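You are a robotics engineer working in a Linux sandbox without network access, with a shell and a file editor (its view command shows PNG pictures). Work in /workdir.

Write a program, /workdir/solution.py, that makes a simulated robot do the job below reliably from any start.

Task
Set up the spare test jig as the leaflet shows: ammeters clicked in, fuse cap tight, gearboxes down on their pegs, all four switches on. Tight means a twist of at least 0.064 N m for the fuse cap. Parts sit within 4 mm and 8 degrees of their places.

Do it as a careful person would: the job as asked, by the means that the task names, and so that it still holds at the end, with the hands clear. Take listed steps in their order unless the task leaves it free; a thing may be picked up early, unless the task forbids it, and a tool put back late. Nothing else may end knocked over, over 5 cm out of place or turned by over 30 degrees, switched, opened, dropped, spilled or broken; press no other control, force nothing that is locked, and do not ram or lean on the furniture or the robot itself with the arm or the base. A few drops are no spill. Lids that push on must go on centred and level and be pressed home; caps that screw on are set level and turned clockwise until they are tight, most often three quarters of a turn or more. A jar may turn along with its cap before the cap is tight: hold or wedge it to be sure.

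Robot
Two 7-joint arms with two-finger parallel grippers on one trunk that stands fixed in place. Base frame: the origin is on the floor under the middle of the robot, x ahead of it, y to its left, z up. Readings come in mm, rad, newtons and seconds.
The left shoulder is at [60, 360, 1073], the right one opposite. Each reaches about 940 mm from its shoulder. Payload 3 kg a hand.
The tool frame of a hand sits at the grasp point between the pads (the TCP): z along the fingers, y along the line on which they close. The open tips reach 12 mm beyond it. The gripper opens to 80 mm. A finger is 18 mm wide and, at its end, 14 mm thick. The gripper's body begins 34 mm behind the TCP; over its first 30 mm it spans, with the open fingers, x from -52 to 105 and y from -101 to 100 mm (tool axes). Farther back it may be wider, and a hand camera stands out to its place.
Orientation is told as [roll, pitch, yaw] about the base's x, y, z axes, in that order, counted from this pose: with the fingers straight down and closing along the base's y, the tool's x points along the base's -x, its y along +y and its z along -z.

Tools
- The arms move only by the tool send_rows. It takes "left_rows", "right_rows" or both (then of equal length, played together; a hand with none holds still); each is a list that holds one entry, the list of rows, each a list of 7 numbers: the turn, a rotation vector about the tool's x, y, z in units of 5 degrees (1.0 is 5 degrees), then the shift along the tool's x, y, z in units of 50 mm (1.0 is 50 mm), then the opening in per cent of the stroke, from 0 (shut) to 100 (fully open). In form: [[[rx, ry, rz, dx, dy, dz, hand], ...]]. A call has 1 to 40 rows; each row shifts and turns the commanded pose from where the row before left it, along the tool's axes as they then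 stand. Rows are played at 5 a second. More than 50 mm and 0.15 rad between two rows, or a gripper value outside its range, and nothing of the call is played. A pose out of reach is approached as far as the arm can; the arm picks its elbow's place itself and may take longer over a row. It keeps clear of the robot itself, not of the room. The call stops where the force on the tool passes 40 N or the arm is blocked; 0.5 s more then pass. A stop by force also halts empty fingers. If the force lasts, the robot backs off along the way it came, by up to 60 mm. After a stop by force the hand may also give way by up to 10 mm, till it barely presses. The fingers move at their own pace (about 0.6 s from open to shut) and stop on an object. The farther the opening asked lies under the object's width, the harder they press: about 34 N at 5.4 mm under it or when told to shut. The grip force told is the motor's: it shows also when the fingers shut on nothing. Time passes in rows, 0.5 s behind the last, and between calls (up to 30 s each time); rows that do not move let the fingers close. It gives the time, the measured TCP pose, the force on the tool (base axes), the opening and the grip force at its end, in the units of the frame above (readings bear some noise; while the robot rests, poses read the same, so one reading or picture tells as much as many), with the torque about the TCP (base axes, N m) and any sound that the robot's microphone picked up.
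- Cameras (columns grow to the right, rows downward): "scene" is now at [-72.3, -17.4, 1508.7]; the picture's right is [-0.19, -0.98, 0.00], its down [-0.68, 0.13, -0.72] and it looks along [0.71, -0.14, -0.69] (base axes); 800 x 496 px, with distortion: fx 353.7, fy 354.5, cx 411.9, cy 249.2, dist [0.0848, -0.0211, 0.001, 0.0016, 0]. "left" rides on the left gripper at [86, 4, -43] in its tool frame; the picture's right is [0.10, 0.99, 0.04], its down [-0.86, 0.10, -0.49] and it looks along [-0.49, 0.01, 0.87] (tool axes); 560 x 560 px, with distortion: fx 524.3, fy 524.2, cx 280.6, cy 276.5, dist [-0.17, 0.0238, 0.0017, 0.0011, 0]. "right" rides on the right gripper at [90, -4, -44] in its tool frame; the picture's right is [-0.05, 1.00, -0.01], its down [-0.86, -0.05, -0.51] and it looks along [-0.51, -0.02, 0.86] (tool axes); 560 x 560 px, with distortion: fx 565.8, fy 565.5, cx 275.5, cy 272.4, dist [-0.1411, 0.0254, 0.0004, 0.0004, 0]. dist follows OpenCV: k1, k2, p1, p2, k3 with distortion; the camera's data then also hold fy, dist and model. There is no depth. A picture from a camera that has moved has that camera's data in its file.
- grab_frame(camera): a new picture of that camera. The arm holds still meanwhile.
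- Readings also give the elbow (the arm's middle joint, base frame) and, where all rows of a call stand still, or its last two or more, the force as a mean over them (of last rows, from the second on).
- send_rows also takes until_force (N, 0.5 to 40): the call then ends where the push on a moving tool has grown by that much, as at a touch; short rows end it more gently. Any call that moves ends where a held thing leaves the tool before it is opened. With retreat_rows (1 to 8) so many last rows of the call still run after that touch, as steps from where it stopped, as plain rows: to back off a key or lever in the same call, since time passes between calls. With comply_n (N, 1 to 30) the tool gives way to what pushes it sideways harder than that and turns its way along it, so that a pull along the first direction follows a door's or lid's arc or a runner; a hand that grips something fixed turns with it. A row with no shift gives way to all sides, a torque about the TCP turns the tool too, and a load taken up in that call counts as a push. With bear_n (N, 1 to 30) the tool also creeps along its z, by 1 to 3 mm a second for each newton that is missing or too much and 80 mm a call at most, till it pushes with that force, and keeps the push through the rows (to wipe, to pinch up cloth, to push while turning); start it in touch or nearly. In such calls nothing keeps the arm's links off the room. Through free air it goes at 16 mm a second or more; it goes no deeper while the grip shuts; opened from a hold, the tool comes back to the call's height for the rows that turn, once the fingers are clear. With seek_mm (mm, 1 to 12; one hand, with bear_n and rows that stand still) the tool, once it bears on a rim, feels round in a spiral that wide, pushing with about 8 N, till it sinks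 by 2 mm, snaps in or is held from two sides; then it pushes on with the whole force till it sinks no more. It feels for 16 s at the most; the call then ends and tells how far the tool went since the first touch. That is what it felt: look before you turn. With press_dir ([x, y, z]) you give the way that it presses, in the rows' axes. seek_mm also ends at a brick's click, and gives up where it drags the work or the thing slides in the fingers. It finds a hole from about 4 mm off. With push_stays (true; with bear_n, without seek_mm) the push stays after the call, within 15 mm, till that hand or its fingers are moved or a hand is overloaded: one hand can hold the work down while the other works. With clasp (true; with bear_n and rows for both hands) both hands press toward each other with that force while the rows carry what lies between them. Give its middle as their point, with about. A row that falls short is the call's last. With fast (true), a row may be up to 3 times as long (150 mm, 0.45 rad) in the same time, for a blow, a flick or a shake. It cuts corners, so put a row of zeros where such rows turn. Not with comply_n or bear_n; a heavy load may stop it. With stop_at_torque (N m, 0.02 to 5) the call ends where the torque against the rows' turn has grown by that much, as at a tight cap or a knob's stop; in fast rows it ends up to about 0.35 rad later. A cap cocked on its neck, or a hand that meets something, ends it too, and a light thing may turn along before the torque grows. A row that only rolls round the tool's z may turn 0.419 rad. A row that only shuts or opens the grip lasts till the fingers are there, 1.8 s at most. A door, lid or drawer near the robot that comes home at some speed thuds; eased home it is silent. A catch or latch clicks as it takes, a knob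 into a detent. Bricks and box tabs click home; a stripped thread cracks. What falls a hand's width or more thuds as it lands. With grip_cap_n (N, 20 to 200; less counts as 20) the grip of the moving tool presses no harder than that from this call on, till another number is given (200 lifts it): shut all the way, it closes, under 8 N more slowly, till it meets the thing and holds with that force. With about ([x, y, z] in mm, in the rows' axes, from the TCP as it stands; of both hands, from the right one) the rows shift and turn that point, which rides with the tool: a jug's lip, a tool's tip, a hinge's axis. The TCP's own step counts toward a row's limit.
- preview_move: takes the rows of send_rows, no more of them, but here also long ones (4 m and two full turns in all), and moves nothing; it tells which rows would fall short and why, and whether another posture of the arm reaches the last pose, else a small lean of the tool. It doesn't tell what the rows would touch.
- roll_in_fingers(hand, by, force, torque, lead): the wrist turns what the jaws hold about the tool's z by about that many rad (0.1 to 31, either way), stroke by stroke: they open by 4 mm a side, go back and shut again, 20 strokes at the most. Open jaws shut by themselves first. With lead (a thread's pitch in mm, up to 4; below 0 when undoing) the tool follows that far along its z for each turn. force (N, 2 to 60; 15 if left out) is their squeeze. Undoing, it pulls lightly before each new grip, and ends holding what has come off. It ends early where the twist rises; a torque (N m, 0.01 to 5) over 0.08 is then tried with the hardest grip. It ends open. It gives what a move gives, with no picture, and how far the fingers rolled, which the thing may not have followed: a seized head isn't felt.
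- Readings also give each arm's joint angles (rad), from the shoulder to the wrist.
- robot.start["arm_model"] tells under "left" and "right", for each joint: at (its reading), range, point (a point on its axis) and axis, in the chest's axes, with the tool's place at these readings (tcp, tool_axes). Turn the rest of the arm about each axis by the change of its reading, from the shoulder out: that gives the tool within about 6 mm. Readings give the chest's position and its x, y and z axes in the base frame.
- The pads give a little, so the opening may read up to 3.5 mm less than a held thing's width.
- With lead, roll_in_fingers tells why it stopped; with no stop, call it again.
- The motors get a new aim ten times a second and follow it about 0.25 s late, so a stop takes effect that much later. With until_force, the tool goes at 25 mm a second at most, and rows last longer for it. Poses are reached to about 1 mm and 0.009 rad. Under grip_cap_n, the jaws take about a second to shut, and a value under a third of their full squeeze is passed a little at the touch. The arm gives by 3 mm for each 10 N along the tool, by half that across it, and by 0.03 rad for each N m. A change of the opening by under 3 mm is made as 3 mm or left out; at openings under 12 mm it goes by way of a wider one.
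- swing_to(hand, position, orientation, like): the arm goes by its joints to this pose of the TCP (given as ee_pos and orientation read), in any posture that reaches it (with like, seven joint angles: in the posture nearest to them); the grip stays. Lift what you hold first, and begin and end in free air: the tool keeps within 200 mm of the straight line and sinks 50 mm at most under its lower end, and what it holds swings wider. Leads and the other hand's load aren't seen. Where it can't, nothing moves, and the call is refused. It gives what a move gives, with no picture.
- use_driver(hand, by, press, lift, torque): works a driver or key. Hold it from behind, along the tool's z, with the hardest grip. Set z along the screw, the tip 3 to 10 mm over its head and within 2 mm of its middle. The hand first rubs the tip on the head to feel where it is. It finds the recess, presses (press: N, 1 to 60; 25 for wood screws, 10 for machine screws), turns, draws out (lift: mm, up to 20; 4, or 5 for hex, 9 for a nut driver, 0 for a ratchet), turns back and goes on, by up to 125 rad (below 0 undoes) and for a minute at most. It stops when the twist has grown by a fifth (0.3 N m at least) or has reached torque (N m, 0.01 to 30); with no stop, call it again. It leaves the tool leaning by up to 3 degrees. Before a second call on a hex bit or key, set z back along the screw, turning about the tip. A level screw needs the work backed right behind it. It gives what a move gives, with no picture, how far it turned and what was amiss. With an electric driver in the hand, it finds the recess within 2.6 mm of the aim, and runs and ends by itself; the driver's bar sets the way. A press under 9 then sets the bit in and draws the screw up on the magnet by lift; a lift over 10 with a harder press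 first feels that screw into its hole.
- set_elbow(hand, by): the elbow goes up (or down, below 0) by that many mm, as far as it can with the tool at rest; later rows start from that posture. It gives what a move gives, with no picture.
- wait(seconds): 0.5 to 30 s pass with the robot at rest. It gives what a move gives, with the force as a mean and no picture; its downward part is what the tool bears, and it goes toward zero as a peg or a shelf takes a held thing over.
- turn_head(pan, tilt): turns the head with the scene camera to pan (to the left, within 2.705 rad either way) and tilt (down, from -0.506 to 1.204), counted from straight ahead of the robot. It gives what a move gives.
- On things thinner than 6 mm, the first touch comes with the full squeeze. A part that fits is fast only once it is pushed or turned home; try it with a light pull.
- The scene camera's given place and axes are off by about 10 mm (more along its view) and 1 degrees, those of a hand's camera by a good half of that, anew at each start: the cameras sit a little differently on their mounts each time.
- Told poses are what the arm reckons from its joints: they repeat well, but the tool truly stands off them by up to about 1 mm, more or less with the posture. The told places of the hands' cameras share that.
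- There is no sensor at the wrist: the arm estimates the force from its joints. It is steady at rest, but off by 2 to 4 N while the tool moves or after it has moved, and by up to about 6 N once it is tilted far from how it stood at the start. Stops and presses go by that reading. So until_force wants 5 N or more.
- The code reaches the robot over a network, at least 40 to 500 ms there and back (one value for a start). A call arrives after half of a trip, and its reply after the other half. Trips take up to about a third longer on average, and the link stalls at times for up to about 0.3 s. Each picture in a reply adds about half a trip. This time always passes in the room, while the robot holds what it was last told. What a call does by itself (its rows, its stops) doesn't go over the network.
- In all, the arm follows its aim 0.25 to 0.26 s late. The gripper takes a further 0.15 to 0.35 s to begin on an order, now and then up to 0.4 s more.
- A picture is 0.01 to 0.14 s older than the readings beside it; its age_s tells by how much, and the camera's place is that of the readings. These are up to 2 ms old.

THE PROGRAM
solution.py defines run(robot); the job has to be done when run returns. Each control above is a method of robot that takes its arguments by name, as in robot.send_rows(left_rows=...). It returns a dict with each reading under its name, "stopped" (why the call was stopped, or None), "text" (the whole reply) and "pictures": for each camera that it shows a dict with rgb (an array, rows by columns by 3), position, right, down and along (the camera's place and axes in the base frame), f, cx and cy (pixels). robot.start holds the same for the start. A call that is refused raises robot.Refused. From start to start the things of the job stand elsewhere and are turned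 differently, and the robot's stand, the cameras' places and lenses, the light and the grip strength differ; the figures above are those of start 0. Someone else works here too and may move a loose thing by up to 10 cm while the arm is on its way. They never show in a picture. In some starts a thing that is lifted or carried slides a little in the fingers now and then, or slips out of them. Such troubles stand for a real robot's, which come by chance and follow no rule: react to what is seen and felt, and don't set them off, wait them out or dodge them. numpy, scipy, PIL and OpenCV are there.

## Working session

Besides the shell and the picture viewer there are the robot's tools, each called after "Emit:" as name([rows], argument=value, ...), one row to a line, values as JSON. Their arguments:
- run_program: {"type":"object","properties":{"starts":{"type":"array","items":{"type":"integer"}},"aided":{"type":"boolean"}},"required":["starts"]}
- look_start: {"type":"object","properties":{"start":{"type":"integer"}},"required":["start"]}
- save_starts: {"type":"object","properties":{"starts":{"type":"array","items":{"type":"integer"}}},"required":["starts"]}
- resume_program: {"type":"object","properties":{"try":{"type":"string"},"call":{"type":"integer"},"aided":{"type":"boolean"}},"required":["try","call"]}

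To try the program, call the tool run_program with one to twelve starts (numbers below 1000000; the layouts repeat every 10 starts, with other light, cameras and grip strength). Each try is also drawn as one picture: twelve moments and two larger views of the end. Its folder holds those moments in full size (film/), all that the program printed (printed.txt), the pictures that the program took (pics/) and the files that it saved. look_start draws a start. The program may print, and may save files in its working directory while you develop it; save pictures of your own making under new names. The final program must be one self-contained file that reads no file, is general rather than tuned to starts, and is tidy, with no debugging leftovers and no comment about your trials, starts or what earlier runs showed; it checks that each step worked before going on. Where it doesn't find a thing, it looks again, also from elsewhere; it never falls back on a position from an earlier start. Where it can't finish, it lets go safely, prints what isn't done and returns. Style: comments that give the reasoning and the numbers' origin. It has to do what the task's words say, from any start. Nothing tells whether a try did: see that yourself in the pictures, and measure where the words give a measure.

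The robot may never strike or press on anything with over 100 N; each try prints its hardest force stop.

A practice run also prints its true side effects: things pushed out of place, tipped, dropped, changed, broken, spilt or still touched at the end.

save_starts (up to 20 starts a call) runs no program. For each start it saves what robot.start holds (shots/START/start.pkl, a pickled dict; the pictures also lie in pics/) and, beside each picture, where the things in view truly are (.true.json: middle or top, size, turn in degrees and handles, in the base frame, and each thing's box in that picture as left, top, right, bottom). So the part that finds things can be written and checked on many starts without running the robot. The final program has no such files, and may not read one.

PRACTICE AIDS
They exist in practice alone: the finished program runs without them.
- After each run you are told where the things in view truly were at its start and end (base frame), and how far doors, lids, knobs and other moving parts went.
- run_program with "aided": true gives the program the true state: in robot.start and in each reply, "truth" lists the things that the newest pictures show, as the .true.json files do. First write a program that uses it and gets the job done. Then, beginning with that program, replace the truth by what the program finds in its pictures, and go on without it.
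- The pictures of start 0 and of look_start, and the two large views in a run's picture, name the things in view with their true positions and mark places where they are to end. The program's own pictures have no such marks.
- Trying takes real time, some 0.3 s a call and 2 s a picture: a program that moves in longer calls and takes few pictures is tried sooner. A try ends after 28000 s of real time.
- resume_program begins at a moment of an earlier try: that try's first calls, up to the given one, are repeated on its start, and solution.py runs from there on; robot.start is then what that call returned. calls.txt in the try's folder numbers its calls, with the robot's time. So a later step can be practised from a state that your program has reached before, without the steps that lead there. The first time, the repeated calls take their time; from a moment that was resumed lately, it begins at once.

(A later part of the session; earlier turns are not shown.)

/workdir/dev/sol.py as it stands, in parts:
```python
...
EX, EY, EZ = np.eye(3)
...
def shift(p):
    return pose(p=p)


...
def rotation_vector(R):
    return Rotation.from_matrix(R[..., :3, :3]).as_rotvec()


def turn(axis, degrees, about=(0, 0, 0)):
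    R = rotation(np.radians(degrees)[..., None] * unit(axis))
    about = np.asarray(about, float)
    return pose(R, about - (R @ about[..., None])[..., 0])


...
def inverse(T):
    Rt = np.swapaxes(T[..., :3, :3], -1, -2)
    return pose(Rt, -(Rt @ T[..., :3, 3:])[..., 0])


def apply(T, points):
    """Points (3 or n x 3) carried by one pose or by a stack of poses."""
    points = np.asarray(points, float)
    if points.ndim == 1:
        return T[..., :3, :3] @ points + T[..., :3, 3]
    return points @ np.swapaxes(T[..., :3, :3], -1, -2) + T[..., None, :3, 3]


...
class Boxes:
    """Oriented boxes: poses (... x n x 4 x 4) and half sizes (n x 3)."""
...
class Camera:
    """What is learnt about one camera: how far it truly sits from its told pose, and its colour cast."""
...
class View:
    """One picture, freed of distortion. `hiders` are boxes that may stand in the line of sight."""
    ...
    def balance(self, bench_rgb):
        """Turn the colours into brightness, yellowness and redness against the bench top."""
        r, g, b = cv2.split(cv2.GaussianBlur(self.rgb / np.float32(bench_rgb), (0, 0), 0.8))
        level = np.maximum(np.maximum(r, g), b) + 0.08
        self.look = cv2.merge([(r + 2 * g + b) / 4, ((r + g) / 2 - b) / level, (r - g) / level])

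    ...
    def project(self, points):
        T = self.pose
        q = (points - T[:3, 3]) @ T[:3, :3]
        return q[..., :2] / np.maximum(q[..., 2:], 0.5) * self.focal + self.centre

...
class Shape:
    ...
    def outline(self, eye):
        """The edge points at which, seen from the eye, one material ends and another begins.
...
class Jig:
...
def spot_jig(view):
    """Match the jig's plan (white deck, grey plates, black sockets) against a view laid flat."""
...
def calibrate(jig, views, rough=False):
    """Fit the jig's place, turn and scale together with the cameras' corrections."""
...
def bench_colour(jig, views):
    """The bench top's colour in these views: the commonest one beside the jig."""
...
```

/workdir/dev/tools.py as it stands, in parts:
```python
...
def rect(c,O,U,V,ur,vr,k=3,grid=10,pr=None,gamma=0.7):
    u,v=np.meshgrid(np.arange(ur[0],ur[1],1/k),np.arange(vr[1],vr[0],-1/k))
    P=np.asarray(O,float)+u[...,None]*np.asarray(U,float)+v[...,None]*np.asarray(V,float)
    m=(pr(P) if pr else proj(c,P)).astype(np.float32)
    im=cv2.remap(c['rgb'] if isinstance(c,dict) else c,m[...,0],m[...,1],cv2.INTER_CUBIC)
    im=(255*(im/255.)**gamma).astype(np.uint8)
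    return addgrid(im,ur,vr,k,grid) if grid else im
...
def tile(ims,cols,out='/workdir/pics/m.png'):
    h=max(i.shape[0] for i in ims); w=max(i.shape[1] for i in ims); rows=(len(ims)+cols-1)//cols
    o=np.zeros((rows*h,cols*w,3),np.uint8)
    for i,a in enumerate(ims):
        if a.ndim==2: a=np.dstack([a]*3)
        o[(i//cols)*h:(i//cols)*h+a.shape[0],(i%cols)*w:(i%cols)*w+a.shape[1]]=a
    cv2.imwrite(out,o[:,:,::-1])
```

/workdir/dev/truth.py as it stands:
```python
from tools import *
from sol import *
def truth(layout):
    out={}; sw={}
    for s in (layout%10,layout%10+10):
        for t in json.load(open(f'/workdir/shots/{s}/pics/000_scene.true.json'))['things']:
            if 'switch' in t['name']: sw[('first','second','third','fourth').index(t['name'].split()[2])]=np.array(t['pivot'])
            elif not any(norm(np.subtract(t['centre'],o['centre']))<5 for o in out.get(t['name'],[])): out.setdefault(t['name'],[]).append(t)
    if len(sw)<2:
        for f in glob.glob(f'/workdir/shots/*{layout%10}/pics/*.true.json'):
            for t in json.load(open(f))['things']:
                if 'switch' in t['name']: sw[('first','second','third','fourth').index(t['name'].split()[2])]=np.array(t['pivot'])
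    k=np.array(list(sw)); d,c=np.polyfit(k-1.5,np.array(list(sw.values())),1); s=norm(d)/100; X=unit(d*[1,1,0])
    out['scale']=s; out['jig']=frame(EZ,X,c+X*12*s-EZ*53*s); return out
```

View /workdir/pics/m.png

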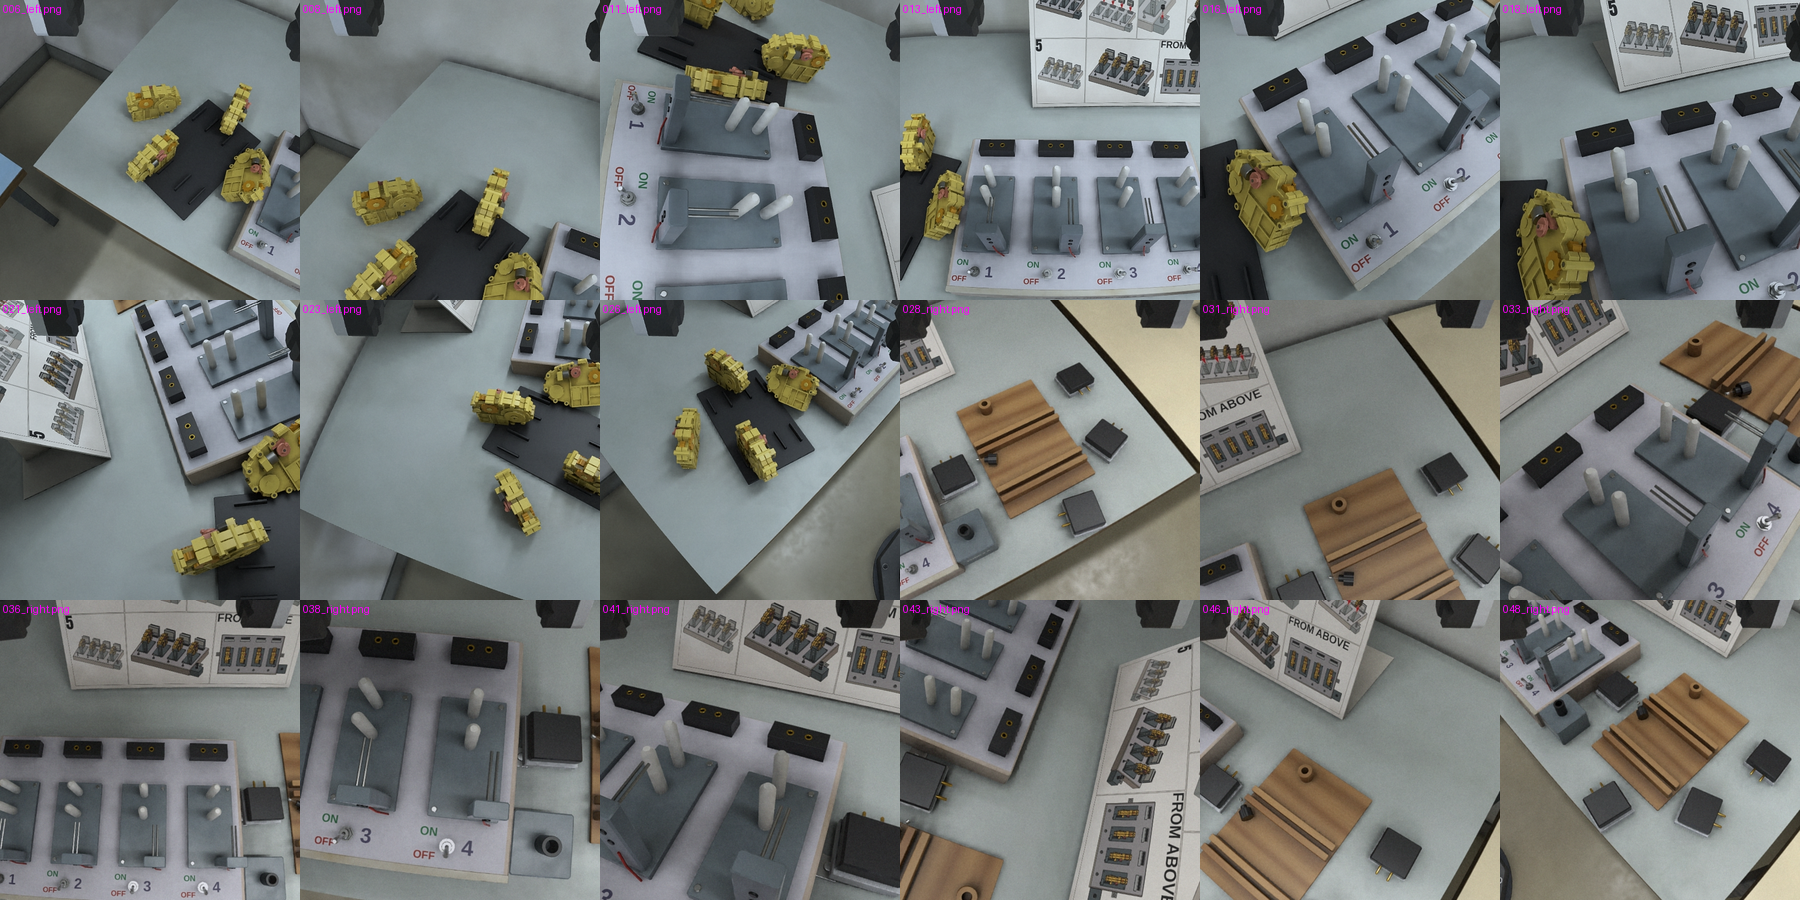

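Emit:
run_program(starts=[1,2,3,4,5,6,7,8,9], aided=true)

```text
start 1: the program ran to its end; ended at 68 s after 40 calls; force stops 0; side effects: none; picture: runs/008_start1/film.png
truly, at the start (base frame, mm): yellow gearbox middle [820.0, 284.0, 775.0], turned -102.0 degrees; yellow gearbox middle [694.0, 300.0, 778.0], turned 90.0 degrees; yellow gearbox middle [917.0, 215.0, 775.0], turned 174.0 degrees; yellow gearbox middle [925.0, 484.0, 775.0], turned 165.0 degrees; plug-in ammeter middle [900.0, -372.0, 753.0], turned -170.0 degrees; plug-in ammeter middle [729.0, -195.0, 749.0], turned 86.0 degrees; plug-in ammeter middle [789.0, -304.0, 765.0], turned 105.0 degrees; plug-in ammeter middle [547.0, -241.0, 749.0], turned 151.0 degrees; fuse cap middle [656.0, -194.0, 745.0], turned 57.0 degrees; spare jig first switch middle [635.0, 242.0, 800.0], turned to -0.0 degrees (shut 0.0, open 32.0); spare jig second switch middle [625.0, 141.0, 800.0], turned to -0.0 degrees (shut 0.0, open 32.0); spare jig third switch middle [615.0, 40.0, 800.0], turned to -0.0 degrees (shut 0.0, open 32.0); spare jig fourth switch middle [605.0, -60.0, 800.0], turned to -0.0 degrees (shut 0.0, open 32.0); gearbox holder middle [776.0, 428.0, 742.0], turned -68.0 degrees; meter holder middle [740.0, -354.0, 750.0], turned -75.0 degrees
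truly, at the end (base frame, mm): yellow gearbox middle [820.0, 284.0, 775.0], turned -102.0 degrees; yellow gearbox middle [694.0, 300.0, 778.0], turned 90.0 degrees; yellow gearbox middle [917.0, 215.0, 775.0], turned 174.0 degrees; yellow gearbox middle [925.0, 484.0, 775.0], turned 165.0 degrees; plug-in ammeter middle [900.0, -372.0, 753.0], turned -170.0 degrees; plug-in ammeter middle [729.0, -195.0, 749.0], turned 86.0 degrees; plug-in ammeter middle [789.0, -304.0, 765.0], turned 105.0 degrees; plug-in ammeter middle [547.0, -241.0, 749.0], turned 151.0 degrees; fuse cap middle [656.0, -194.0, 745.0], turned 57.0 degrees
truly, parts that move: spare jig first switch turns from 0 (shut) to 32 (open) degrees: -0 at the start, -0 to -0 on the way, -0 at the end; spare jig second switch turns from 0 (shut) to 32 (open) degrees: -0 at the start, -0 to -0 on the way, -0 at the end; spare jig third switch turns from 0 (shut) to 32 (open) degrees: -0 at the start, -0 to -0 on the way, -0 at the end; spare jig fourth switch turns from 0 (shut) to 32 (open) degrees: -0 at the start, -0 to -0 on the way, -0 at the end
18 [593.  83. 740.] 0.985 58

start 2: the program ran to its end; ended at 51 s after 40 calls; force stops 0; side effects: none; picture: runs/008_start2/film.png
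truly, at the start (base frame, mm): yellow gearbox middle [714.0, 625.0, 781.0], turned 126.0 degrees; yellow gearbox middle [773.0, 427.0, 788.0], turned 15.0 degrees; yellow gearbox middle [916.0, 399.0, 781.0], turned -5.0 degrees; yellow gearbox middle [913.0, 602.0, 781.0], turned -133.0 degrees; plug-in ammeter middle [666.0, -154.0, 779.0], turned 135.0 degrees; plug-in ammeter middle [526.0, -235.0, 755.0], turned -112.0 degrees; plug-in ammeter middle [680.0, -105.0, 758.0], turned -167.0 degrees; plug-in ammeter middle [774.0, -353.0, 758.0], turned 87.0 degrees; fuse cap middle [547.0, -77.0, 751.0], turned 89.0 degrees; spare jig fourth switch middle [589.0, 19.0, 807.0], turned to -0.0 degrees (shut 0.0, open 32.0); meter holder middle [697.0, -228.0, 756.0], turned -96.0 degrees
truly, at the end (base frame, mm): yellow gearbox middle [714.0, 625.0, 781.0], turned 126.0 degrees; yellow gearbox middle [773.0, 427.0, 788.0], turned 15.0 degrees; yellow gearbox middle [916.0, 399.0, 781.0], turned -5.0 degrees; yellow gearbox middle [913.0, 602.0, 781.0], turned -133.0 degrees; plug-in ammeter middle [666.0, -154.0, 779.0], turned 135.0 degrees; plug-in ammeter middle [526.0, -235.0, 755.0], turned -112.0 degrees; plug-in ammeter middle [680.0, -105.0, 758.0], turned -167.0 degrees; plug-in ammeter middle [774.0, -353.0, 758.0], turned 87.0 degrees; fuse cap middle [547.0, -77.0, 751.0], turned 89.0 degrees; meter holder middle [697.0, -228.0, 756.0], turned -96.0 degrees
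truly, parts that move: spare jig fourth switch turns from 0 (shut) to 32 (open) degrees: -0 at the start, -0 to -0 on the way, -0 at the end; spare jig first switch turns from 0 (shut) to 32 (open) degrees: -0 at the start, -0 to -0 on the way, -0 at the end; spare jig second switch turns from 0 (shut) to 32 (open) degrees: -0 at the start, -0 to -0 on the way, -0 at the end; spare jig third switch turns from 0 (shut) to 32 (open) degrees: -0 at the start, -0 to -0 on the way, -0 at the end
18 [614. 160. 740.] 1.055 49

start 3: the program ran to its end; ended at 55 s after 39 calls; force stops 0; side effects: none; picture: runs/008_start3/film.png
truly, at the start (base frame, mm): yellow gearbox middle [733.0, 372.0, 784.0], turned 86.0 degrees; yellow gearbox middle [622.0, 433.0, 784.0], turned 25.0 degrees; yellow gearbox middle [907.0, 488.0, 779.0], turned 117.0 degrees; yellow gearbox middle [856.0, 265.0, 778.0], turned -171.0 degrees; plug-in ammeter middle [706.0, -317.0, 765.0], turned 92.0 degrees; plug-in ammeter middle [849.0, -98.0, 751.0], turned 172.0 degrees; plug-in ammeter middle [871.0, -20.0, 762.0], turned 86.0 degrees; plug-in ammeter middle [826.0, -225.0, 757.0], turned 151.0 degrees; fuse cap middle [585.0, -442.0, 747.0], turned 62.0 degrees; spare jig second switch middle [579.0, 159.0, 804.0], turned to -0.0 degrees (shut 0.0, open 32.0); spare jig first switch middle [587.0, 266.0, 804.0], turned to -0.0 degrees (shut 0.0, open 32.0); spare jig third switch middle [572.0, 53.0, 804.0], turned to -0.0 degrees (shut 0.0, open 32.0); meter holder middle [731.0, -305.0, 752.0], turned -88.0 degrees; gearbox holder middle [724.0, 417.0, 743.0], turned -94.0 degrees
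truly, at the end (base frame, mm): yellow gearbox middle [733.0, 372.0, 784.0], turned 86.0 degrees; yellow gearbox middle [622.0, 433.0, 784.0], turned 25.0 degrees; yellow gearbox middle [907.0, 488.0, 779.0], turned 117.0 degrees; yellow gearbox middle [856.0, 265.0, 778.0], turned -171.0 degrees; plug-in ammeter middle [706.0, -317.0, 765.0], turned 92.0 degrees; plug-in ammeter middle [849.0, -98.0, 751.0], turned 172.0 degrees; plug-in ammeter middle [871.0, -20.0, 762.0], turned 86.0 degrees; plug-in ammeter middle [826.0, -225.0, 757.0], turned 151.0 degrees; fuse cap middle [585.0, -442.0, 747.0], turned 62.0 degrees; spare jig first switch middle [587.0, 266.0, 804.0], turned to -0.0 degrees (shut 0.0, open 32.0)
truly, parts that move: spare jig second switch turns from 0 (shut) to 32 (open) degrees: -0 at the start, -0 to -0 on the way, -0 at the end; spare jig first switch turns from 0 (shut) to 32 (open) degrees: -0 at the start, -0 to -0 on the way, -0 at the end; spare jig third switch turns from 0 (shut) to 32 (open) degrees: -0 at the start, -0 to -0 on the way, -0 at the end; spare jig fourth switch turns from 0 (shut) to 32 (open) degrees: -0 at the start, -0 to -0 on the way, -0 at the end
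18 [590.  70. 740.] 1.09 47

start 4: the program ran to its end; ended at 60 s after 39 calls; force stops 0; side effects: none; picture: runs/008_start4/film.png
truly, at the start (base frame, mm): yellow gearbox middle [566.0, 461.0, 774.0], turned 83.0 degrees; yellow gearbox middle [578.0, 290.0, 780.0], turned -80.0 degrees; yellow gearbox middle [879.0, 330.0, 774.0], turned 145.0 degrees; yellow gearbox middle [613.0, 243.0, 778.0], turned -82.0 degrees; plug-in ammeter middle [847.0, -249.0, 756.0], turned 150.0 degrees; plug-in ammeter middle [738.0, -483.0, 750.0], turned 97.0 degrees; plug-in ammeter middle [596.0, -323.0, 747.0], turned -63.0 degrees; plug-in ammeter middle [866.0, -466.0, 753.0], turned -100.0 degrees; fuse cap middle [760.0, -382.0, 749.0], turned -16.0 degrees; spare jig fourth switch middle [591.0, -140.0, 801.0], turned to -0.0 degrees (shut 0.0, open 32.0); gearbox holder middle [662.0, 349.0, 738.0], turned -80.0 degrees; meter holder middle [788.0, -364.0, 748.0], turned -95.0 degrees
truly, at the end (base frame, mm): yellow gearbox middle [566.0, 461.0, 774.0], turned 83.0 degrees; yellow gearbox middle [578.0, 290.0, 780.0], turned -80.0 degrees; yellow gearbox middle [879.0, 330.0, 774.0], turned 145.0 degrees; yellow gearbox middle [613.0, 243.0, 778.0], turned -82.0 degrees; plug-in ammeter middle [847.0, -249.0, 756.0], turned 150.0 degrees; plug-in ammeter middle [738.0, -483.0, 750.0], turned 97.0 degrees; plug-in ammeter middle [596.0, -323.0, 747.0], turned -63.0 degrees; plug-in ammeter middle [866.0, -466.0, 753.0], turned -100.0 degrees; fuse cap middle [760.0, -382.0, 749.0], turned -16.0 degrees
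truly, parts that move: spare jig fourth switch turns from 0 (shut) to 32 (open) degrees: -0 at the start, -0 to -0 on the way, -0 at the end; spare jig first switch turns from 0 (shut) to 32 (open) degrees: -0 at the start, -0 to -0 on the way, -0 at the end; spare jig second switch turns from 0 (shut) to 32 (open) degrees: -0 at the start, -0 to -0 on the way, -0 at the end; spare jig third switch turns from 0 (shut) to 32 (open) degrees: -0 at the start, -0 to -0 on the way, -0 at the end
18 [579.  -4. 740.] 1.125 54

start 5: the program ran to its end; ended at 52 s after 39 calls; force stops 0; side effects: none; picture: runs/008_start5/film.png
truly, at the start (base frame, mm): yellow gearbox middle [694.0, 229.0, 784.0], turned 8.0 degrees; yellow gearbox middle [640.0, 66.0, 784.0], turned 29.0 degrees; yellow gearbox middle [888.0, -63.0, 784.0], turned 115.0 degrees; yellow gearbox middle [844.0, 248.0, 784.0], turned 56.0 degrees; plug-in ammeter middle [832.0, -568.0, 764.0], turned -120.0 degrees; plug-in ammeter middle [762.0, -717.0, 764.0], turned 148.0 degrees; plug-in ammeter middle [655.0, -681.0, 768.0], turned 90.0 degrees; fuse cap middle [501.0, -585.0, 757.0], turned 7.0 degrees; spare jig first switch middle [620.0, -52.0, 807.0], turned to -0.0 degrees (shut 0.0, open 32.0); spare jig fourth switch middle [559.0, -324.0, 807.0], turned to -0.0 degrees (shut 0.0, open 32.0); spare jig second switch middle [600.0, -142.0, 807.0], turned to -0.0 degrees (shut 0.0, open 32.0); spare jig third switch middle [579.0, -233.0, 807.0], turned to -0.0 degrees (shut 0.0, open 32.0); gearbox holder middle [810.0, 106.0, 755.0], turned -97.0 degrees
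truly, at the end (base frame, mm): yellow gearbox middle [694.0, 229.0, 784.0], turned 8.0 degrees; yellow gearbox middle [640.0, 66.0, 784.0], turned 29.0 degrees; yellow gearbox middle [888.0, -63.0, 784.0], turned 115.0 degrees; yellow gearbox middle [844.0, 248.0, 784.0], turned 56.0 degrees; plug-in ammeter middle [832.0, -568.0, 764.0], turned -120.0 degrees; plug-in ammeter middle [762.0, -717.0, 764.0], turned 148.0 degrees; plug-in ammeter middle [814.0, -664.0, 764.0], turned 172.0 degrees; plug-in ammeter middle [655.0, -681.0, 768.0], turned 90.0 degrees; fuse cap middle [501.0, -585.0, 757.0], turned 7.0 degrees
truly, parts that move: spare jig first switch turns from 0 (shut) to 32 (open) degrees: -0 at the start, -0 to -0 on the way, -0 at the end; spare jig fourth switch turns from 0 (shut) to 32 (open) degrees: -0 at the start, -0 to -0 on the way, -0 at the end; spare jig second switch turns from 0 (shut) to 32 (open) degrees: -0 at the start, -0 to -0 on the way, -0 at the end; spare jig third switch turns from 0 (shut) to 32 (open) degrees: -0 at the start, -0 to -0 on the way, -0 at the end
18 [ 570. -203.  740.] 0.95 48

start 6: the program ran to its end; ended at 60 s after 39 calls; force stops 0; side effects: none; picture: runs/008_start6/film.png
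truly, at the start (base frame, mm): yellow gearbox middle [750.0, 416.0, 778.0], turned -8.0 degrees; yellow gearbox middle [663.0, 369.0, 771.0], turned 138.0 degrees; yellow gearbox middle [918.0, 421.0, 771.0], turned -101.0 degrees; yellow gearbox middle [710.0, 634.0, 771.0], turned 178.0 degrees; plug-in ammeter middle [788.0, -398.0, 747.0], turned -2.0 degrees; plug-in ammeter middle [641.0, -349.0, 747.0], turned 176.0 degrees; plug-in ammeter middle [930.0, -328.0, 751.0], turned -150.0 degrees; plug-in ammeter middle [664.0, -417.0, 747.0], turned 46.0 degrees; fuse cap middle [917.0, -252.0, 744.0], turned -2.0 degrees; spare jig second switch middle [627.0, 188.0, 794.0], turned to -0.0 degrees (shut 0.0, open 32.0); spare jig first switch middle [622.0, 281.0, 794.0], turned to -0.0 degrees (shut 0.0, open 32.0); spare jig third switch middle [632.0, 95.0, 794.0], turned to -0.0 degrees (shut 0.0, open 32.0); meter holder middle [784.0, -277.0, 748.0], turned -77.0 degrees; gearbox holder middle [725.0, 469.0, 742.0], turned -85.0 degrees
truly, at the end (base frame, mm): yellow gearbox middle [750.0, 416.0, 778.0], turned -8.0 degrees; yellow gearbox middle [663.0, 369.0, 771.0], turned 138.0 degrees; yellow gearbox middle [918.0, 421.0, 771.0], turned -101.0 degrees; yellow gearbox middle [710.0, 634.0, 771.0], turned 178.0 degrees; plug-in ammeter middle [788.0, -398.0, 747.0], turned -2.0 degrees; plug-in ammeter middle [641.0, -349.0, 747.0], turned 176.0 degrees; plug-in ammeter middle [930.0, -328.0, 751.0], turned -150.0 degrees; plug-in ammeter middle [664.0, -417.0, 747.0], turned 46.0 degrees; fuse cap middle [917.0, -252.0, 744.0], turned -2.0 degrees
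truly, parts that move: spare jig second switch turns from 0 (shut) to 32 (open) degrees: -0 at the start, -0 to -0 on the way, -0 at the end; spare jig first switch turns from 0 (shut) to 32 (open) degrees: -0 at the start, -0 to -0 on the way, -0 at the end; spare jig third switch turns from 0 (shut) to 32 (open) degrees: -0 at the start, -0 to -0 on the way, -0 at the end; spare jig fourth switch turns from 0 (shut) to 32 (open) degrees: -0 at the start, -0 to -0 on the way, -0 at the end
18 [616. 135. 740.] 0.915 54

start 7: the program ran to its end; ended at 55 s after 39 calls; force stops 0; side effects: none; picture: runs/008_start7/film.png
truly, at the start (base frame, mm): yellow gearbox middle [743.0, 419.0, 771.0], turned 6.0 degrees; yellow gearbox middle [580.0, 202.0, 771.0], turned 29.0 degrees; yellow gearbox middle [925.0, 320.0, 777.0], turned 75.0 degrees; yellow gearbox middle [856.0, 67.0, 771.0], turned -6.0 degrees; plug-in ammeter middle [594.0, -557.0, 749.0], turned 126.0 degrees; plug-in ammeter middle [716.0, -551.0, 751.0], turned 23.0 degrees; plug-in ammeter middle [674.0, -312.0, 749.0], turned -108.0 degrees; plug-in ammeter middle [788.0, -378.0, 750.0], turned 38.0 degrees; fuse cap middle [915.0, -432.0, 742.0], turned 45.0 degrees; spare jig first switch middle [589.0, 108.0, 796.0], turned to -0.0 degrees (shut 0.0, open 32.0); spare jig fourth switch middle [558.0, -192.0, 796.0], turned to -0.0 degrees (shut 0.0, open 32.0); spare jig second switch middle [579.0, 8.0, 796.0], turned to -0.0 degrees (shut 0.0, open 32.0); meter holder middle [639.0, -447.0, 747.0], turned -96.0 degrees; gearbox holder middle [800.0, 247.0, 738.0], turned -87.0 degrees
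truly, at the end (base frame, mm): yellow gearbox middle [743.0, 419.0, 771.0], turned 6.0 degrees; yellow gearbox middle [580.0, 202.0, 771.0], turned 29.0 degrees; yellow gearbox middle [925.0, 320.0, 777.0], turned 75.0 degrees; yellow gearbox middle [856.0, 67.0, 771.0], turned -6.0 degrees; plug-in ammeter middle [594.0, -557.0, 749.0], turned 126.0 degrees; plug-in ammeter middle [716.0, -551.0, 751.0], turned 23.0 degrees; plug-in ammeter middle [674.0, -312.0, 749.0], turned -108.0 degrees; plug-in ammeter middle [788.0, -378.0, 750.0], turned 38.0 degrees; fuse cap middle [915.0, -432.0, 742.0], turned 45.0 degrees
truly, parts that move: spare jig first switch turns from 0 (shut) to 32 (open) degrees: -0 at the start, -0 to -0 on the way, -0 at the end; spare jig fourth switch turns from 0 (shut) to 32 (open) degrees: -0 at the start, -0 to -0 on the way, -0 at the end; spare jig second switch turns from 0 (shut) to 32 (open) degrees: -0 at the start, -0 to -0 on the way, -0 at the end; spare jig third switch turns from 0 (shut) to 32 (open) degrees: -0 at the start, -0 to -0 on the way, -0 at the end
18 [561. -73. 740.] 0.985 52

start 8: the program ran to its end; ended at 62 s after 39 calls; force stops 0; side effects: none; picture: runs/008_start8/film.png
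truly, at the start (base frame, mm): yellow gearbox middle [790.0, 478.0, 786.0], turned -85.0 degrees; yellow gearbox middle [700.0, 333.0, 786.0], turned 105.0 degrees; yellow gearbox middle [922.0, 461.0, 786.0], turned 18.0 degrees; yellow gearbox middle [940.0, 250.0, 786.0], turned -101.0 degrees; plug-in ammeter middle [678.0, -466.0, 759.0], turned 76.0 degrees; plug-in ammeter middle [664.0, -316.0, 777.0], turned -173.0 degrees; plug-in ammeter middle [791.0, -399.0, 765.0], turned 129.0 degrees; plug-in ammeter middle [876.0, -295.0, 763.0], turned 121.0 degrees; fuse cap middle [626.0, -444.0, 764.0], turned -115.0 degrees; spare jig first switch middle [682.0, 237.0, 813.0], turned to -0.0 degrees (shut 0.0, open 32.0); spare jig second switch middle [660.0, 131.0, 813.0], turned to -0.0 degrees (shut 0.0, open 32.0); meter holder middle [705.0, -338.0, 760.0], turned -103.0 degrees; spare jig third switch middle [638.0, 25.0, 813.0], turned to -0.0 degrees (shut 0.0, open 32.0)
truly, at the end (base frame, mm): yellow gearbox middle [790.0, 478.0, 786.0], turned -85.0 degrees; yellow gearbox middle [700.0, 333.0, 786.0], turned 105.0 degrees; yellow gearbox middle [922.0, 461.0, 786.0], turned 18.0 degrees; yellow gearbox middle [940.0, 250.0, 786.0], turned -101.0 degrees; plug-in ammeter middle [678.0, -466.0, 759.0], turned 76.0 degrees; plug-in ammeter middle [664.0, -316.0, 777.0], turned -173.0 degrees; plug-in ammeter middle [791.0, -399.0, 765.0], turned 129.0 degrees; plug-in ammeter middle [876.0, -295.0, 763.0], turned 121.0 degrees; fuse cap middle [626.0, -444.0, 764.0], turned -115.0 degrees; meter holder middle [705.0, -338.0, 760.0], turned -103.0 degrees
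truly, parts that move: spare jig first switch turns from 0 (shut) to 32 (open) degrees: -0 at the start, -0 to -0 on the way, -0 at the end; spare jig second switch turns from 0 (shut) to 32 (open) degrees: -0 at the start, -0 to -0 on the way, -0 at the end; spare jig third switch turns from 0 (shut) to 32 (open) degrees: -0 at the start, -0 to -0 on the way, -0 at the end; spare jig fourth switch turns from 0 (shut) to 32 (open) degrees: -0 at the start, -0 to -0 on the way, -0 at the end
18 [676.  77. 740.] 1.125 53

start 9: the program ran to its end; ended at 54 s after 39 calls; force stops 0; side effects: none; picture: runs/008_start9/film.png
truly, at the start (base frame, mm): yellow gearbox middle [821.0, 204.0, 789.0], turned 80.0 degrees; yellow gearbox middle [653.0, 339.0, 788.0], turned -171.0 degrees; yellow gearbox middle [728.0, 445.0, 788.0], turned -92.0 degrees; yellow gearbox middle [861.0, 420.0, 788.0], turned 74.0 degrees; plug-in ammeter middle [665.0, -537.0, 766.0], turned 103.0 degrees; plug-in ammeter middle [898.0, -472.0, 761.0], turned -178.0 degrees; plug-in ammeter middle [544.0, -494.0, 761.0], turned 76.0 degrees; plug-in ammeter middle [909.0, -377.0, 761.0], turned -4.0 degrees; fuse cap middle [835.0, -296.0, 757.0], turned 67.0 degrees; spare jig first switch middle [638.0, 175.0, 814.0], turned to -0.0 degrees (shut 0.0, open 32.0); spare jig fourth switch middle [567.0, -133.0, 814.0], turned to -0.0 degrees (shut 0.0, open 32.0); meter holder middle [720.0, -448.0, 762.0], turned -99.0 degrees; gearbox holder middle [813.0, 300.0, 753.0], turned -109.0 degrees
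truly, at the end (base frame, mm): yellow gearbox middle [821.0, 204.0, 789.0], turned 80.0 degrees; yellow gearbox middle [653.0, 339.0, 788.0], turned -171.0 degrees; yellow gearbox middle [728.0, 445.0, 788.0], turned -92.0 degrees; yellow gearbox middle [861.0, 420.0, 788.0], turned 74.0 degrees; plug-in ammeter middle [665.0, -537.0, 766.0], turned 103.0 degrees; plug-in ammeter middle [898.0, -472.0, 761.0], turned -178.0 degrees; plug-in ammeter middle [544.0, -494.0, 761.0], turned 76.0 degrees; plug-in ammeter middle [909.0, -377.0, 761.0], turned -4.0 degrees; fuse cap middle [835.0, -296.0, 757.0], turned 67.0 degrees
truly, parts that move: spare jig first switch turns from 0 (shut) to 32 (open) degrees: -0 at the start, -0 to -0 on the way, -0 at the end; spare jig fourth switch turns from 0 (shut) to 32 (open) degrees: -0 at the start, -0 to -0 on the way, -0 at the end; spare jig second switch turns from 0 (shut) to 32 (open) degrees: -0 at the start, -0 to -0 on the way, -0 at the end; spare jig third switch turns from 0 (shut) to 32 (open) degrees: -0 at the start, -0 to -0 on the way, -0 at the end
18 [592.  27. 740.] 1.055 50
```

```bash
cd /workdir
cat > dev/data.py <<'E'
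from tools import *
from sol import *
from truth import truth
import time
def raw(L):
    return pickle.load(open(f'/workdir/runs/{"007" if L==0 else "008"}_start{L}/data.pkl','rb'))
def load(L):
    d=raw(L); cams=[Camera() for _ in range(3)]
    views=[View(r['pic'],cams[r['cam']],Boxes(*r['hiders'])) for r in d['recs']]
    return d,cams,views
def calibrated(L):
    d=raw(L); c=pickle.load(open(f'/workdir/dev/cal{L}.pkl','rb')); cams=[Camera() for _ in range(3)]
    for cam,(co,rgb) in zip(cams,c['cams']): cam.correction,cam.bench_rgb=co,rgb
    views=[View(r['pic'],cams[r['cam']],Boxes(*r['hiders'])) for r in d['recs']]
    for v,b in zip(views,c['rgb']): v.balance(b)
    return Jig(c['T'],c['scale']),views
def draw(v,items,k=1,crop=None,flip=True,cols=None):
    im=cv2.resize(v.rgb,None,fx=k,fy=k,interpolation=cv2.INTER_CUBIC); im=(255*(im/255.)**0.8).astype(np.uint8)
    for n,(shape,T) in enumerate(items):
        idx,_,_=shape.outline(apply(inverse(T),v.eye))
        for p in v.project(apply(T,shape.points[idx])):
            if abs(p).max()<2000: cv2.circle(im,tuple(np.round(((p+.5)*k-.5)*16).astype(int)),12,cols[n] if cols else (255,0,255),-1,cv2.LINE_AA,4)
    if crop is not None:
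        c=((v.project(crop[0])+.5)*k).astype(int); r=crop[1]
        im=cv2.getRectSubPix(im,(2*r,2*r),(float(c[0]),float(c[1])))
    return im[::-1,::-1].copy() if flip and v.size[0]==v.size[1] else im
E
cat > dev/t_cal.py <<'E'
from data import *
import sys
for L in map(int,sys.argv[1:]):
    d,cams,views=load(L); t=time.time()
    jig=spot_jig(views[0]); t1=time.time()
    for c in cams:
        vs=[v for v in views if v.camera is c]; c.bench_rgb=bench_colour(jig,vs)
        for v in vs: v.balance(c.bench_rgb)
    jv=[views[i] for i in (3,4,5,6,12,13,14,15)]
    jig,ag=calibrate(jig,jv,True); t2=time.time()
    tr=truth(L); D=inverse(tr['jig'])@jig.T
    print(L,'err',D[:3,3],np.degrees(rotation_vector(D))[2].round(2),'scale',round(jig.scale,4),round(tr['scale'],4),np.array(ag),round(t1-t,1),round(t2-t1,1))
    for c in cams[:2]: print('   ',c.correction[:3,3],np.degrees(rotation_vector(c.correction)),c.bench_rgb)
    per=[bench_colour(jig,[v]) for v in views]
    print('   ',[None if p is None else int(p[1]) for p in per])
    pickle.dump(dict(T=jig.T,scale=jig.scale,cams=[(c.correction,c.bench_rgb) for c in cams],rgb=[v.camera.bench_rgb for v in views]),open(f'cal{L}.pkl','wb'))
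E
cd dev && export OMP_NUM_THREADS=1 && (python t_cal.py 0 1 2 3 4 > /tmp/a.txt 2>&1 & python t_cal.py 5 6 7 8 9 > /tmp/b.txt 2>&1; wait; cat /tmp/a.txt /tmp/b.txt)
```

```text
/workdir/dev/truth.py:13: RankWarning: Polyfit may be poorly conditioned
  k=np.array(list(sw)); d,c=np.polyfit(k-1.5,np.array(list(sw.values())),1); s=norm(d)/100; X=unit(d*[1,1,0])
0 err [0.1  0.77 1.65] 0.02 scale 0.9882 0.9885 [0.91 0.86 0.86 0.84 0.83 0.91 0.89 0.9 ] 4.5 4.4
    [  2.99   3.83 -10.21] [ 0.33 -0.1   0.3 ] [132. 144. 147.]
    [  1.3    1.13 -16.15] [ 0.02  0.12 -0.06] [146. 153. 151.]
    [150, 140, 145, 141, 156, 156, 146, 151, 147, 139, 165, 130, 144, 152, None, None, 124, 145, 165]
1 err [ 0.53 -1.18 -0.55] 0.25 scale 1.0127 1.0152 [0.89 0.87 0.92 0.81 0.81 0.87 0.85 0.85] 4.7 4.2
    [ 0.7  -2.24 -8.65] [-0.28  0.03 -0.18] [161. 179. 162.]
    [ -1.22  -4.22 -13.79] [-0.31  0.38 -0.16] [192. 205. 196.]
    [216, 168, 170, 186, 167, 166, 185, 196, 182, 204, 211, 196, 210, 179, None, None, 168, 180, 207]
2 err [ 0.11 -0.59  0.41] -0.02 scale 1.0521 1.0511 [0.93 0.93 0.88 0.84 0.84 0.88 0.84 0.89] 4.8 4.3
    [-2.49 -6.36  7.51] [-0.5   0.11 -0.07] [136. 141. 137.]
    [ 2.02 -4.84 -0.02] [-0.32 -0.44  0.05] [169. 169. 156.]
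    [169, 155, 129, 136, 116, 91, 201, 145, 135, 143, 181, 150, 173, 145, None, 184, 162, 167, 167]
3 err [-0.01 -0.51  1.32] -0.24 scale 1.0654 1.0673 [0.89 0.87 0.8  0.82 0.82 0.91 0.84 0.89] 4.4 4.2
    [-3.59 -0.97 -1.02] [-0.07  0.56  0.35] [135. 140. 130.]
    [-1.18  0.67 -2.83] [-0.81 -0.14 -0.32] [150. 153. 140.]
    [175, 134, 125, 140, 141, 114, None, 137, 145, 149, 151, 151, 153, 141, 139, None, 107, 117, 158]
4 err [213.85 139.83 513.61] -70.08 scale 1.0797 3.3245 [0.89 0.88 0.82 0.84 0.83 0.95 0.87 0.94] 4.9 4.9
    [1.22 1.74 0.02] [ 0.15  0.08 -0.04] [144. 144. 132.]
    [ 0.87 -2.17 -4.77] [-0.28 -0.27 -0.14] [166. 157. 144.]
    [152, 145, 134, 141, 125, 126, None, 148, 145, 157, 153, 154, 137, 148, 154, None, 153, 147, 170]
5 err [-0.49  0.73  1.59] -0.03 scale 0.9273 0.9326 [0.9  0.87 0.88 0.86 0.92 0.92 0.88 0.86] 4.6 4.6
    [-6.06 -8.3  13.56] [ 0.23  0.13 -0.19] [143. 146. 142.]
    [ -4.33   1.77 -11.44] [ 0.13  0.51 -0.33] [156. 159. 167.]
    [167, 152, 156, 137, 141, 147, 129, 158, 139, 141, 165, 161, 147, 137, None, 121, 116, 168, 156]
6 err [-0.42 -0.62 -1.14] -0.1 scale 0.9338 0.9313 [0.95 0.96 0.93 0.84 0.82 0.84 0.93 0.83] 4.7 3.8
    [ 3.51 -2.19  1.85] [-0.11 -0.27  0.07] [130. 144. 147.]
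    [-2.12  3.01  6.43] [ 0.33  0.03 -0.35] [122. 138. 135.]
    [122, 137, 133, 158, 152, 155, None, 160, 144, 148, 132, 152, 138, 137, None, 98, 116, 132, 140]
7 err [ 0.97  0.25 -0.19] -0.07 scale 1.006 1.0053 [0.9  0.92 0.92 0.89 0.84 0.89 0.9  0.91] 4.6 4.1
    [ 0.45  2.26 11.59] [-0.36 -0.18  0.16] [160. 157. 155.]
    [-0.14 -0.12  3.29] [-0.58  0.4   0.11] [153. 160. 159.]
    [194, 152, 142, 156, 170, 130, None, 172, 159, 161, 164, 154, 184, 149, 143, None, 134, 140, 162]
8 err [ 0.46  0.27 -0.  ] 0.38 scale 1.0818 1.0832 [0.89 0.91 0.98 0.89 0.83 0.94 0.83 0.97] 4.6 4.5
    [ 1.25 -5.87  9.98] [0.58 0.07 0.04] [134. 133. 134.]
    [-1.8  2.3 -1.6] [-0.46 -0.17 -0.44] [151. 154. 151.]
    [162, 121, 133, 129, 147, 102, 163, 135, 133, 137, 179, 152, 106, 120, None, 116, None, 133, 157]
9 err [-0.54 -0.02 -0.2 ] -0.07 scale 1.0549 1.0569 [0.89 0.9  0.9  0.83 0.82 0.93 0.93 0.94] 4.2 3.5
    [1.42 0.38 4.61] [ 0.56 -0.25 -0.23] [119. 115. 117.]
    [-2.52  3.55 -1.31] [ 0.16 -0.33 -0.25] [146. 154. 164.]
    [190, 119, 107, 121, 113, 108, 115, 128, 111, 109, 152, 163, 142, 148, None, 107, 156, 158, 152]
```

```bash
cd /workdir/dev && cat > /tmp/r.py <<'E'
import sys; sys.path.insert(0,'/workdir/dev')
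from data import *
jig,views=calibrated(0); T=jig.T; s=jig.scale
ims=[rect(views[i].rgb,T[:3,3],T[:3,0],T[:3,1],(-260,400),(200,620),k=1.2,grid=50,pr=views[i].project) for i in (7,8,16,17)]
tile(ims,2)
E
python /tmp/r.py
```

```text
(no output)
```

View /workdir/pics/m.png

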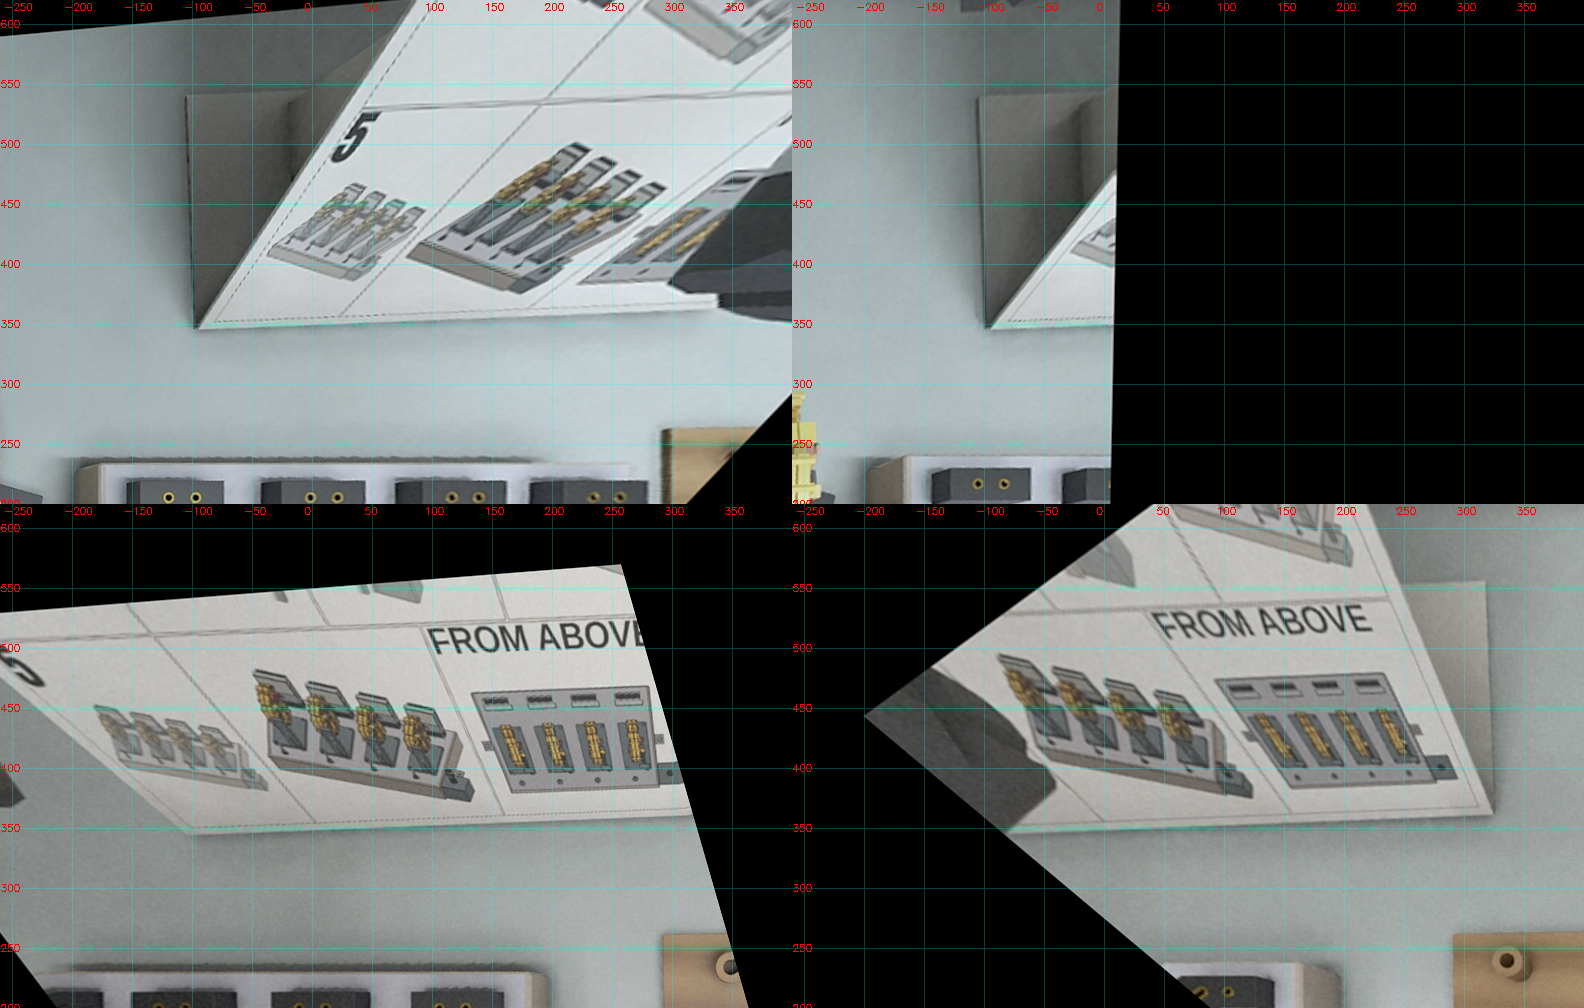

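```bash
cd /workdir/dev && cat > /tmp/r.py <<'E'
import sys; sys.path.insert(0,'/workdir/dev')
from data import *
jig,views=calibrated(0); T=jig.T; s=jig.scale
F=T@shift([112,353,0])@turn(EZ,2.2)
ims=[rect(views[i].rgb,apply(F,[x,0,0]),F[:3,1],EZ,(-20,230),(-10,320),k=1.5,grid=20,pr=views[i].project) for i,x in ((7,-211),(4,-211),(17,211),(0,-211))]
tile(ims,4)
for L in range(10):
    tr=truth(L); jig,views=calibrated(L)
    for n in ('meter holder','gearbox holder'):
        for t in tr.get(n,[]): print(L,n,np.array(t['size'])/jig.scale,apply(inverse(jig.T),t['centre']),round(t['yaw_deg']-(jig.bearing-90),1) if 'yaw_deg' in t else t)
E
python /tmp/r.py
```

```text
0 meter holder [170.01 249.95  30.36] [377.59 137.8   13.74] {'name': 'meter holder', 'centre': [669.0, -545.0, 751.0], 'size': [168.0, 247.0, 30.0], 'yaw': -102.0, 'tilt': 0, 'foot_top_z': [736.0, 765.0], 'box': [500, 218, 574, 277]}
0 gearbox holder [145.72 232.75  14.17] [-326.06  113.67    5.74] {'name': 'gearbox holder', 'centre': [804.0, 146.0, 743.0], 'size': [144.0, 230.0, 14.0], 'yaw': -119.0, 'tilt': 0, 'foot_top_z': [736.0, 750.0], 'box': [246, 204, 334, 270]}
1 meter holder [169.85 249.84  29.63] [418.35 160.6   15.35] {'name': 'meter holder', 'centre': [740.0, -354.0, 750.0], 'size': [172.0, 253.0, 30.0], 'yaw': -75.0, 'tilt': 0, 'foot_top_z': [735.0, 765.0], 'box': [480, 220, 563, 280]}
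1 gearbox holder [147.14 236.01  13.83] [-363.45  120.48    7.35] {'name': 'gearbox holder', 'centre': [776.0, 428.0, 742.0], 'size': [149.0, 239.0, 14.0], 'yaw': -68.0, 'tilt': 0, 'foot_top_z': [735.0, 749.0], 'box': [266, 208, 316, 261]}
2 meter holder [170.14 249.98  30.42] [380.6  128.61  15.29] {'name': 'meter holder', 'centre': [697.0, -228.0, 756.0], 'size': [179.0, 263.0, 32.0], 'yaw': -96.0, 'tilt': 0, 'foot_top_z': [740.0, 771.0], 'box': [470, 224, 530, 289]}
3 meter holder [169.89 249.67  30.04] [386.06 180.21  15.24] {'name': 'meter holder', 'centre': [731.0, -305.0, 752.0], 'size': [181.0, 266.0, 32.0], 'yaw': -88.0, 'tilt': 0, 'foot_top_z': [736.0, 768.0], 'box': [455, 218, 529, 280]}
3 gearbox holder [128.59 229.02  13.14] [-333.7   122.88    6.24] {'name': 'gearbox holder', 'centre': [724.0, 417.0, 743.0], 'size': [137.0, 244.0, 14.0], 'yaw': -94.0, 'tilt': 0, 'foot_top_z': [736.0, 750.0], 'box': [225, 225, 293, 281]}
4 meter holder [169.49 250.06  29.64] [395.16 166.8   16.09] {'name': 'meter holder', 'centre': [788.0, -364.0, 748.0], 'size': [183.0, 270.0, 32.0], 'yaw': -95.0, 'tilt': 0, 'foot_top_z': [731.0, 764.0], 'box': [494, 177, 567, 240]}
4 gearbox holder [136.15 238.95  12.97] [-327.7   125.44    6.09] {'name': 'gearbox holder', 'centre': [662.0, 349.0, 738.0], 'size': [147.0, 258.0, 14.0], 'yaw': -80.0, 'tilt': 0, 'foot_top_z': [731.0, 746.0], 'box': [263, 204, 320, 274]}
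5 gearbox holder [146.67 240.49  16.18] [-345.73  146.89    5.83] {'name': 'gearbox holder', 'centre': [810.0, 106.0, 755.0], 'size': [136.0, 223.0, 15.0], 'yaw': -97.0, 'tilt': 0, 'foot_top_z': [748.0, 763.0], 'box': [303, 221, 361, 276]}
6 meter holder [170.27 249.51  29.98] [415.04 130.19  14.5 ] {'name': 'meter holder', 'centre': [784.0, -277.0, 748.0], 'size': [159.0, 233.0, 28.0], 'yaw': -77.0, 'tilt': 0, 'foot_top_z': [734.0, 762.0], 'box': [454, 229, 534, 287]}
6 gearbox holder [147.78 238.8   16.06] [-333.02  109.97    8.5 ] {'name': 'gearbox holder', 'centre': [725.0, 469.0, 742.0], 'size': [138.0, 223.0, 15.0], 'yaw': -85.0, 'tilt': 0, 'foot_top_z': [734.0, 750.0], 'box': [203, 242, 268, 299]}
7 meter holder [169.98 250.5   29.82] [383.27 103.97  15.48] {'name': 'meter holder', 'centre': [639.0, -447.0, 747.0], 'size': [171.0, 252.0, 30.0], 'yaw': -96.0, 'tilt': 0, 'foot_top_z': [731.0, 762.0], 'box': [503, 233, 592, 305]}
7 gearbox holder [142.15 258.45  13.92] [-323.73  191.81    6.48] {'name': 'gearbox holder', 'centre': [800.0, 247.0, 738.0], 'size': [143.0, 260.0, 14.0], 'yaw': -87.0, 'tilt': 0, 'foot_top_z': [731.0, 745.0], 'box': [257, 217, 314, 286]}
8 meter holder [170.09 250.51  29.58] [383.67 134.46  16.41] {'name': 'meter holder', 'centre': [705.0, -338.0, 760.0], 'size': [184.0, 271.0, 32.0], 'yaw': -103.0, 'tilt': 0, 'foot_top_z': [744.0, 776.0], 'box': [487, 235, 550, 300]}
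9 meter holder [169.68 249.31  30.33] [418.54 216.93  16.22] {'name': 'meter holder', 'centre': [720.0, -448.0, 762.0], 'size': [179.0, 263.0, 32.0], 'yaw': -99.0, 'tilt': 0, 'foot_top_z': [746.0, 778.0], 'box': [493, 211, 570, 278]}
9 gearbox holder [127.97 210.44  13.27] [-331.17  138.91    7.22] {'name': 'gearbox holder', 'centre': [813.0, 300.0, 753.0], 'size': [135.0, 222.0, 14.0], 'yaw': -109.0, 'tilt': 0, 'foot_top_z': [746.0, 760.0], 'box': [243, 205, 307, 260]}/workdir/dev/truth.py:13: RankWarning: Polyfit may be poorly conditioned
  k=np.array(list(sw)); d,c=np.polyfit(k-1.5,np.array(list(sw.values())),1); s=norm(d)/100; X=unit(d*[1,1,0])
```

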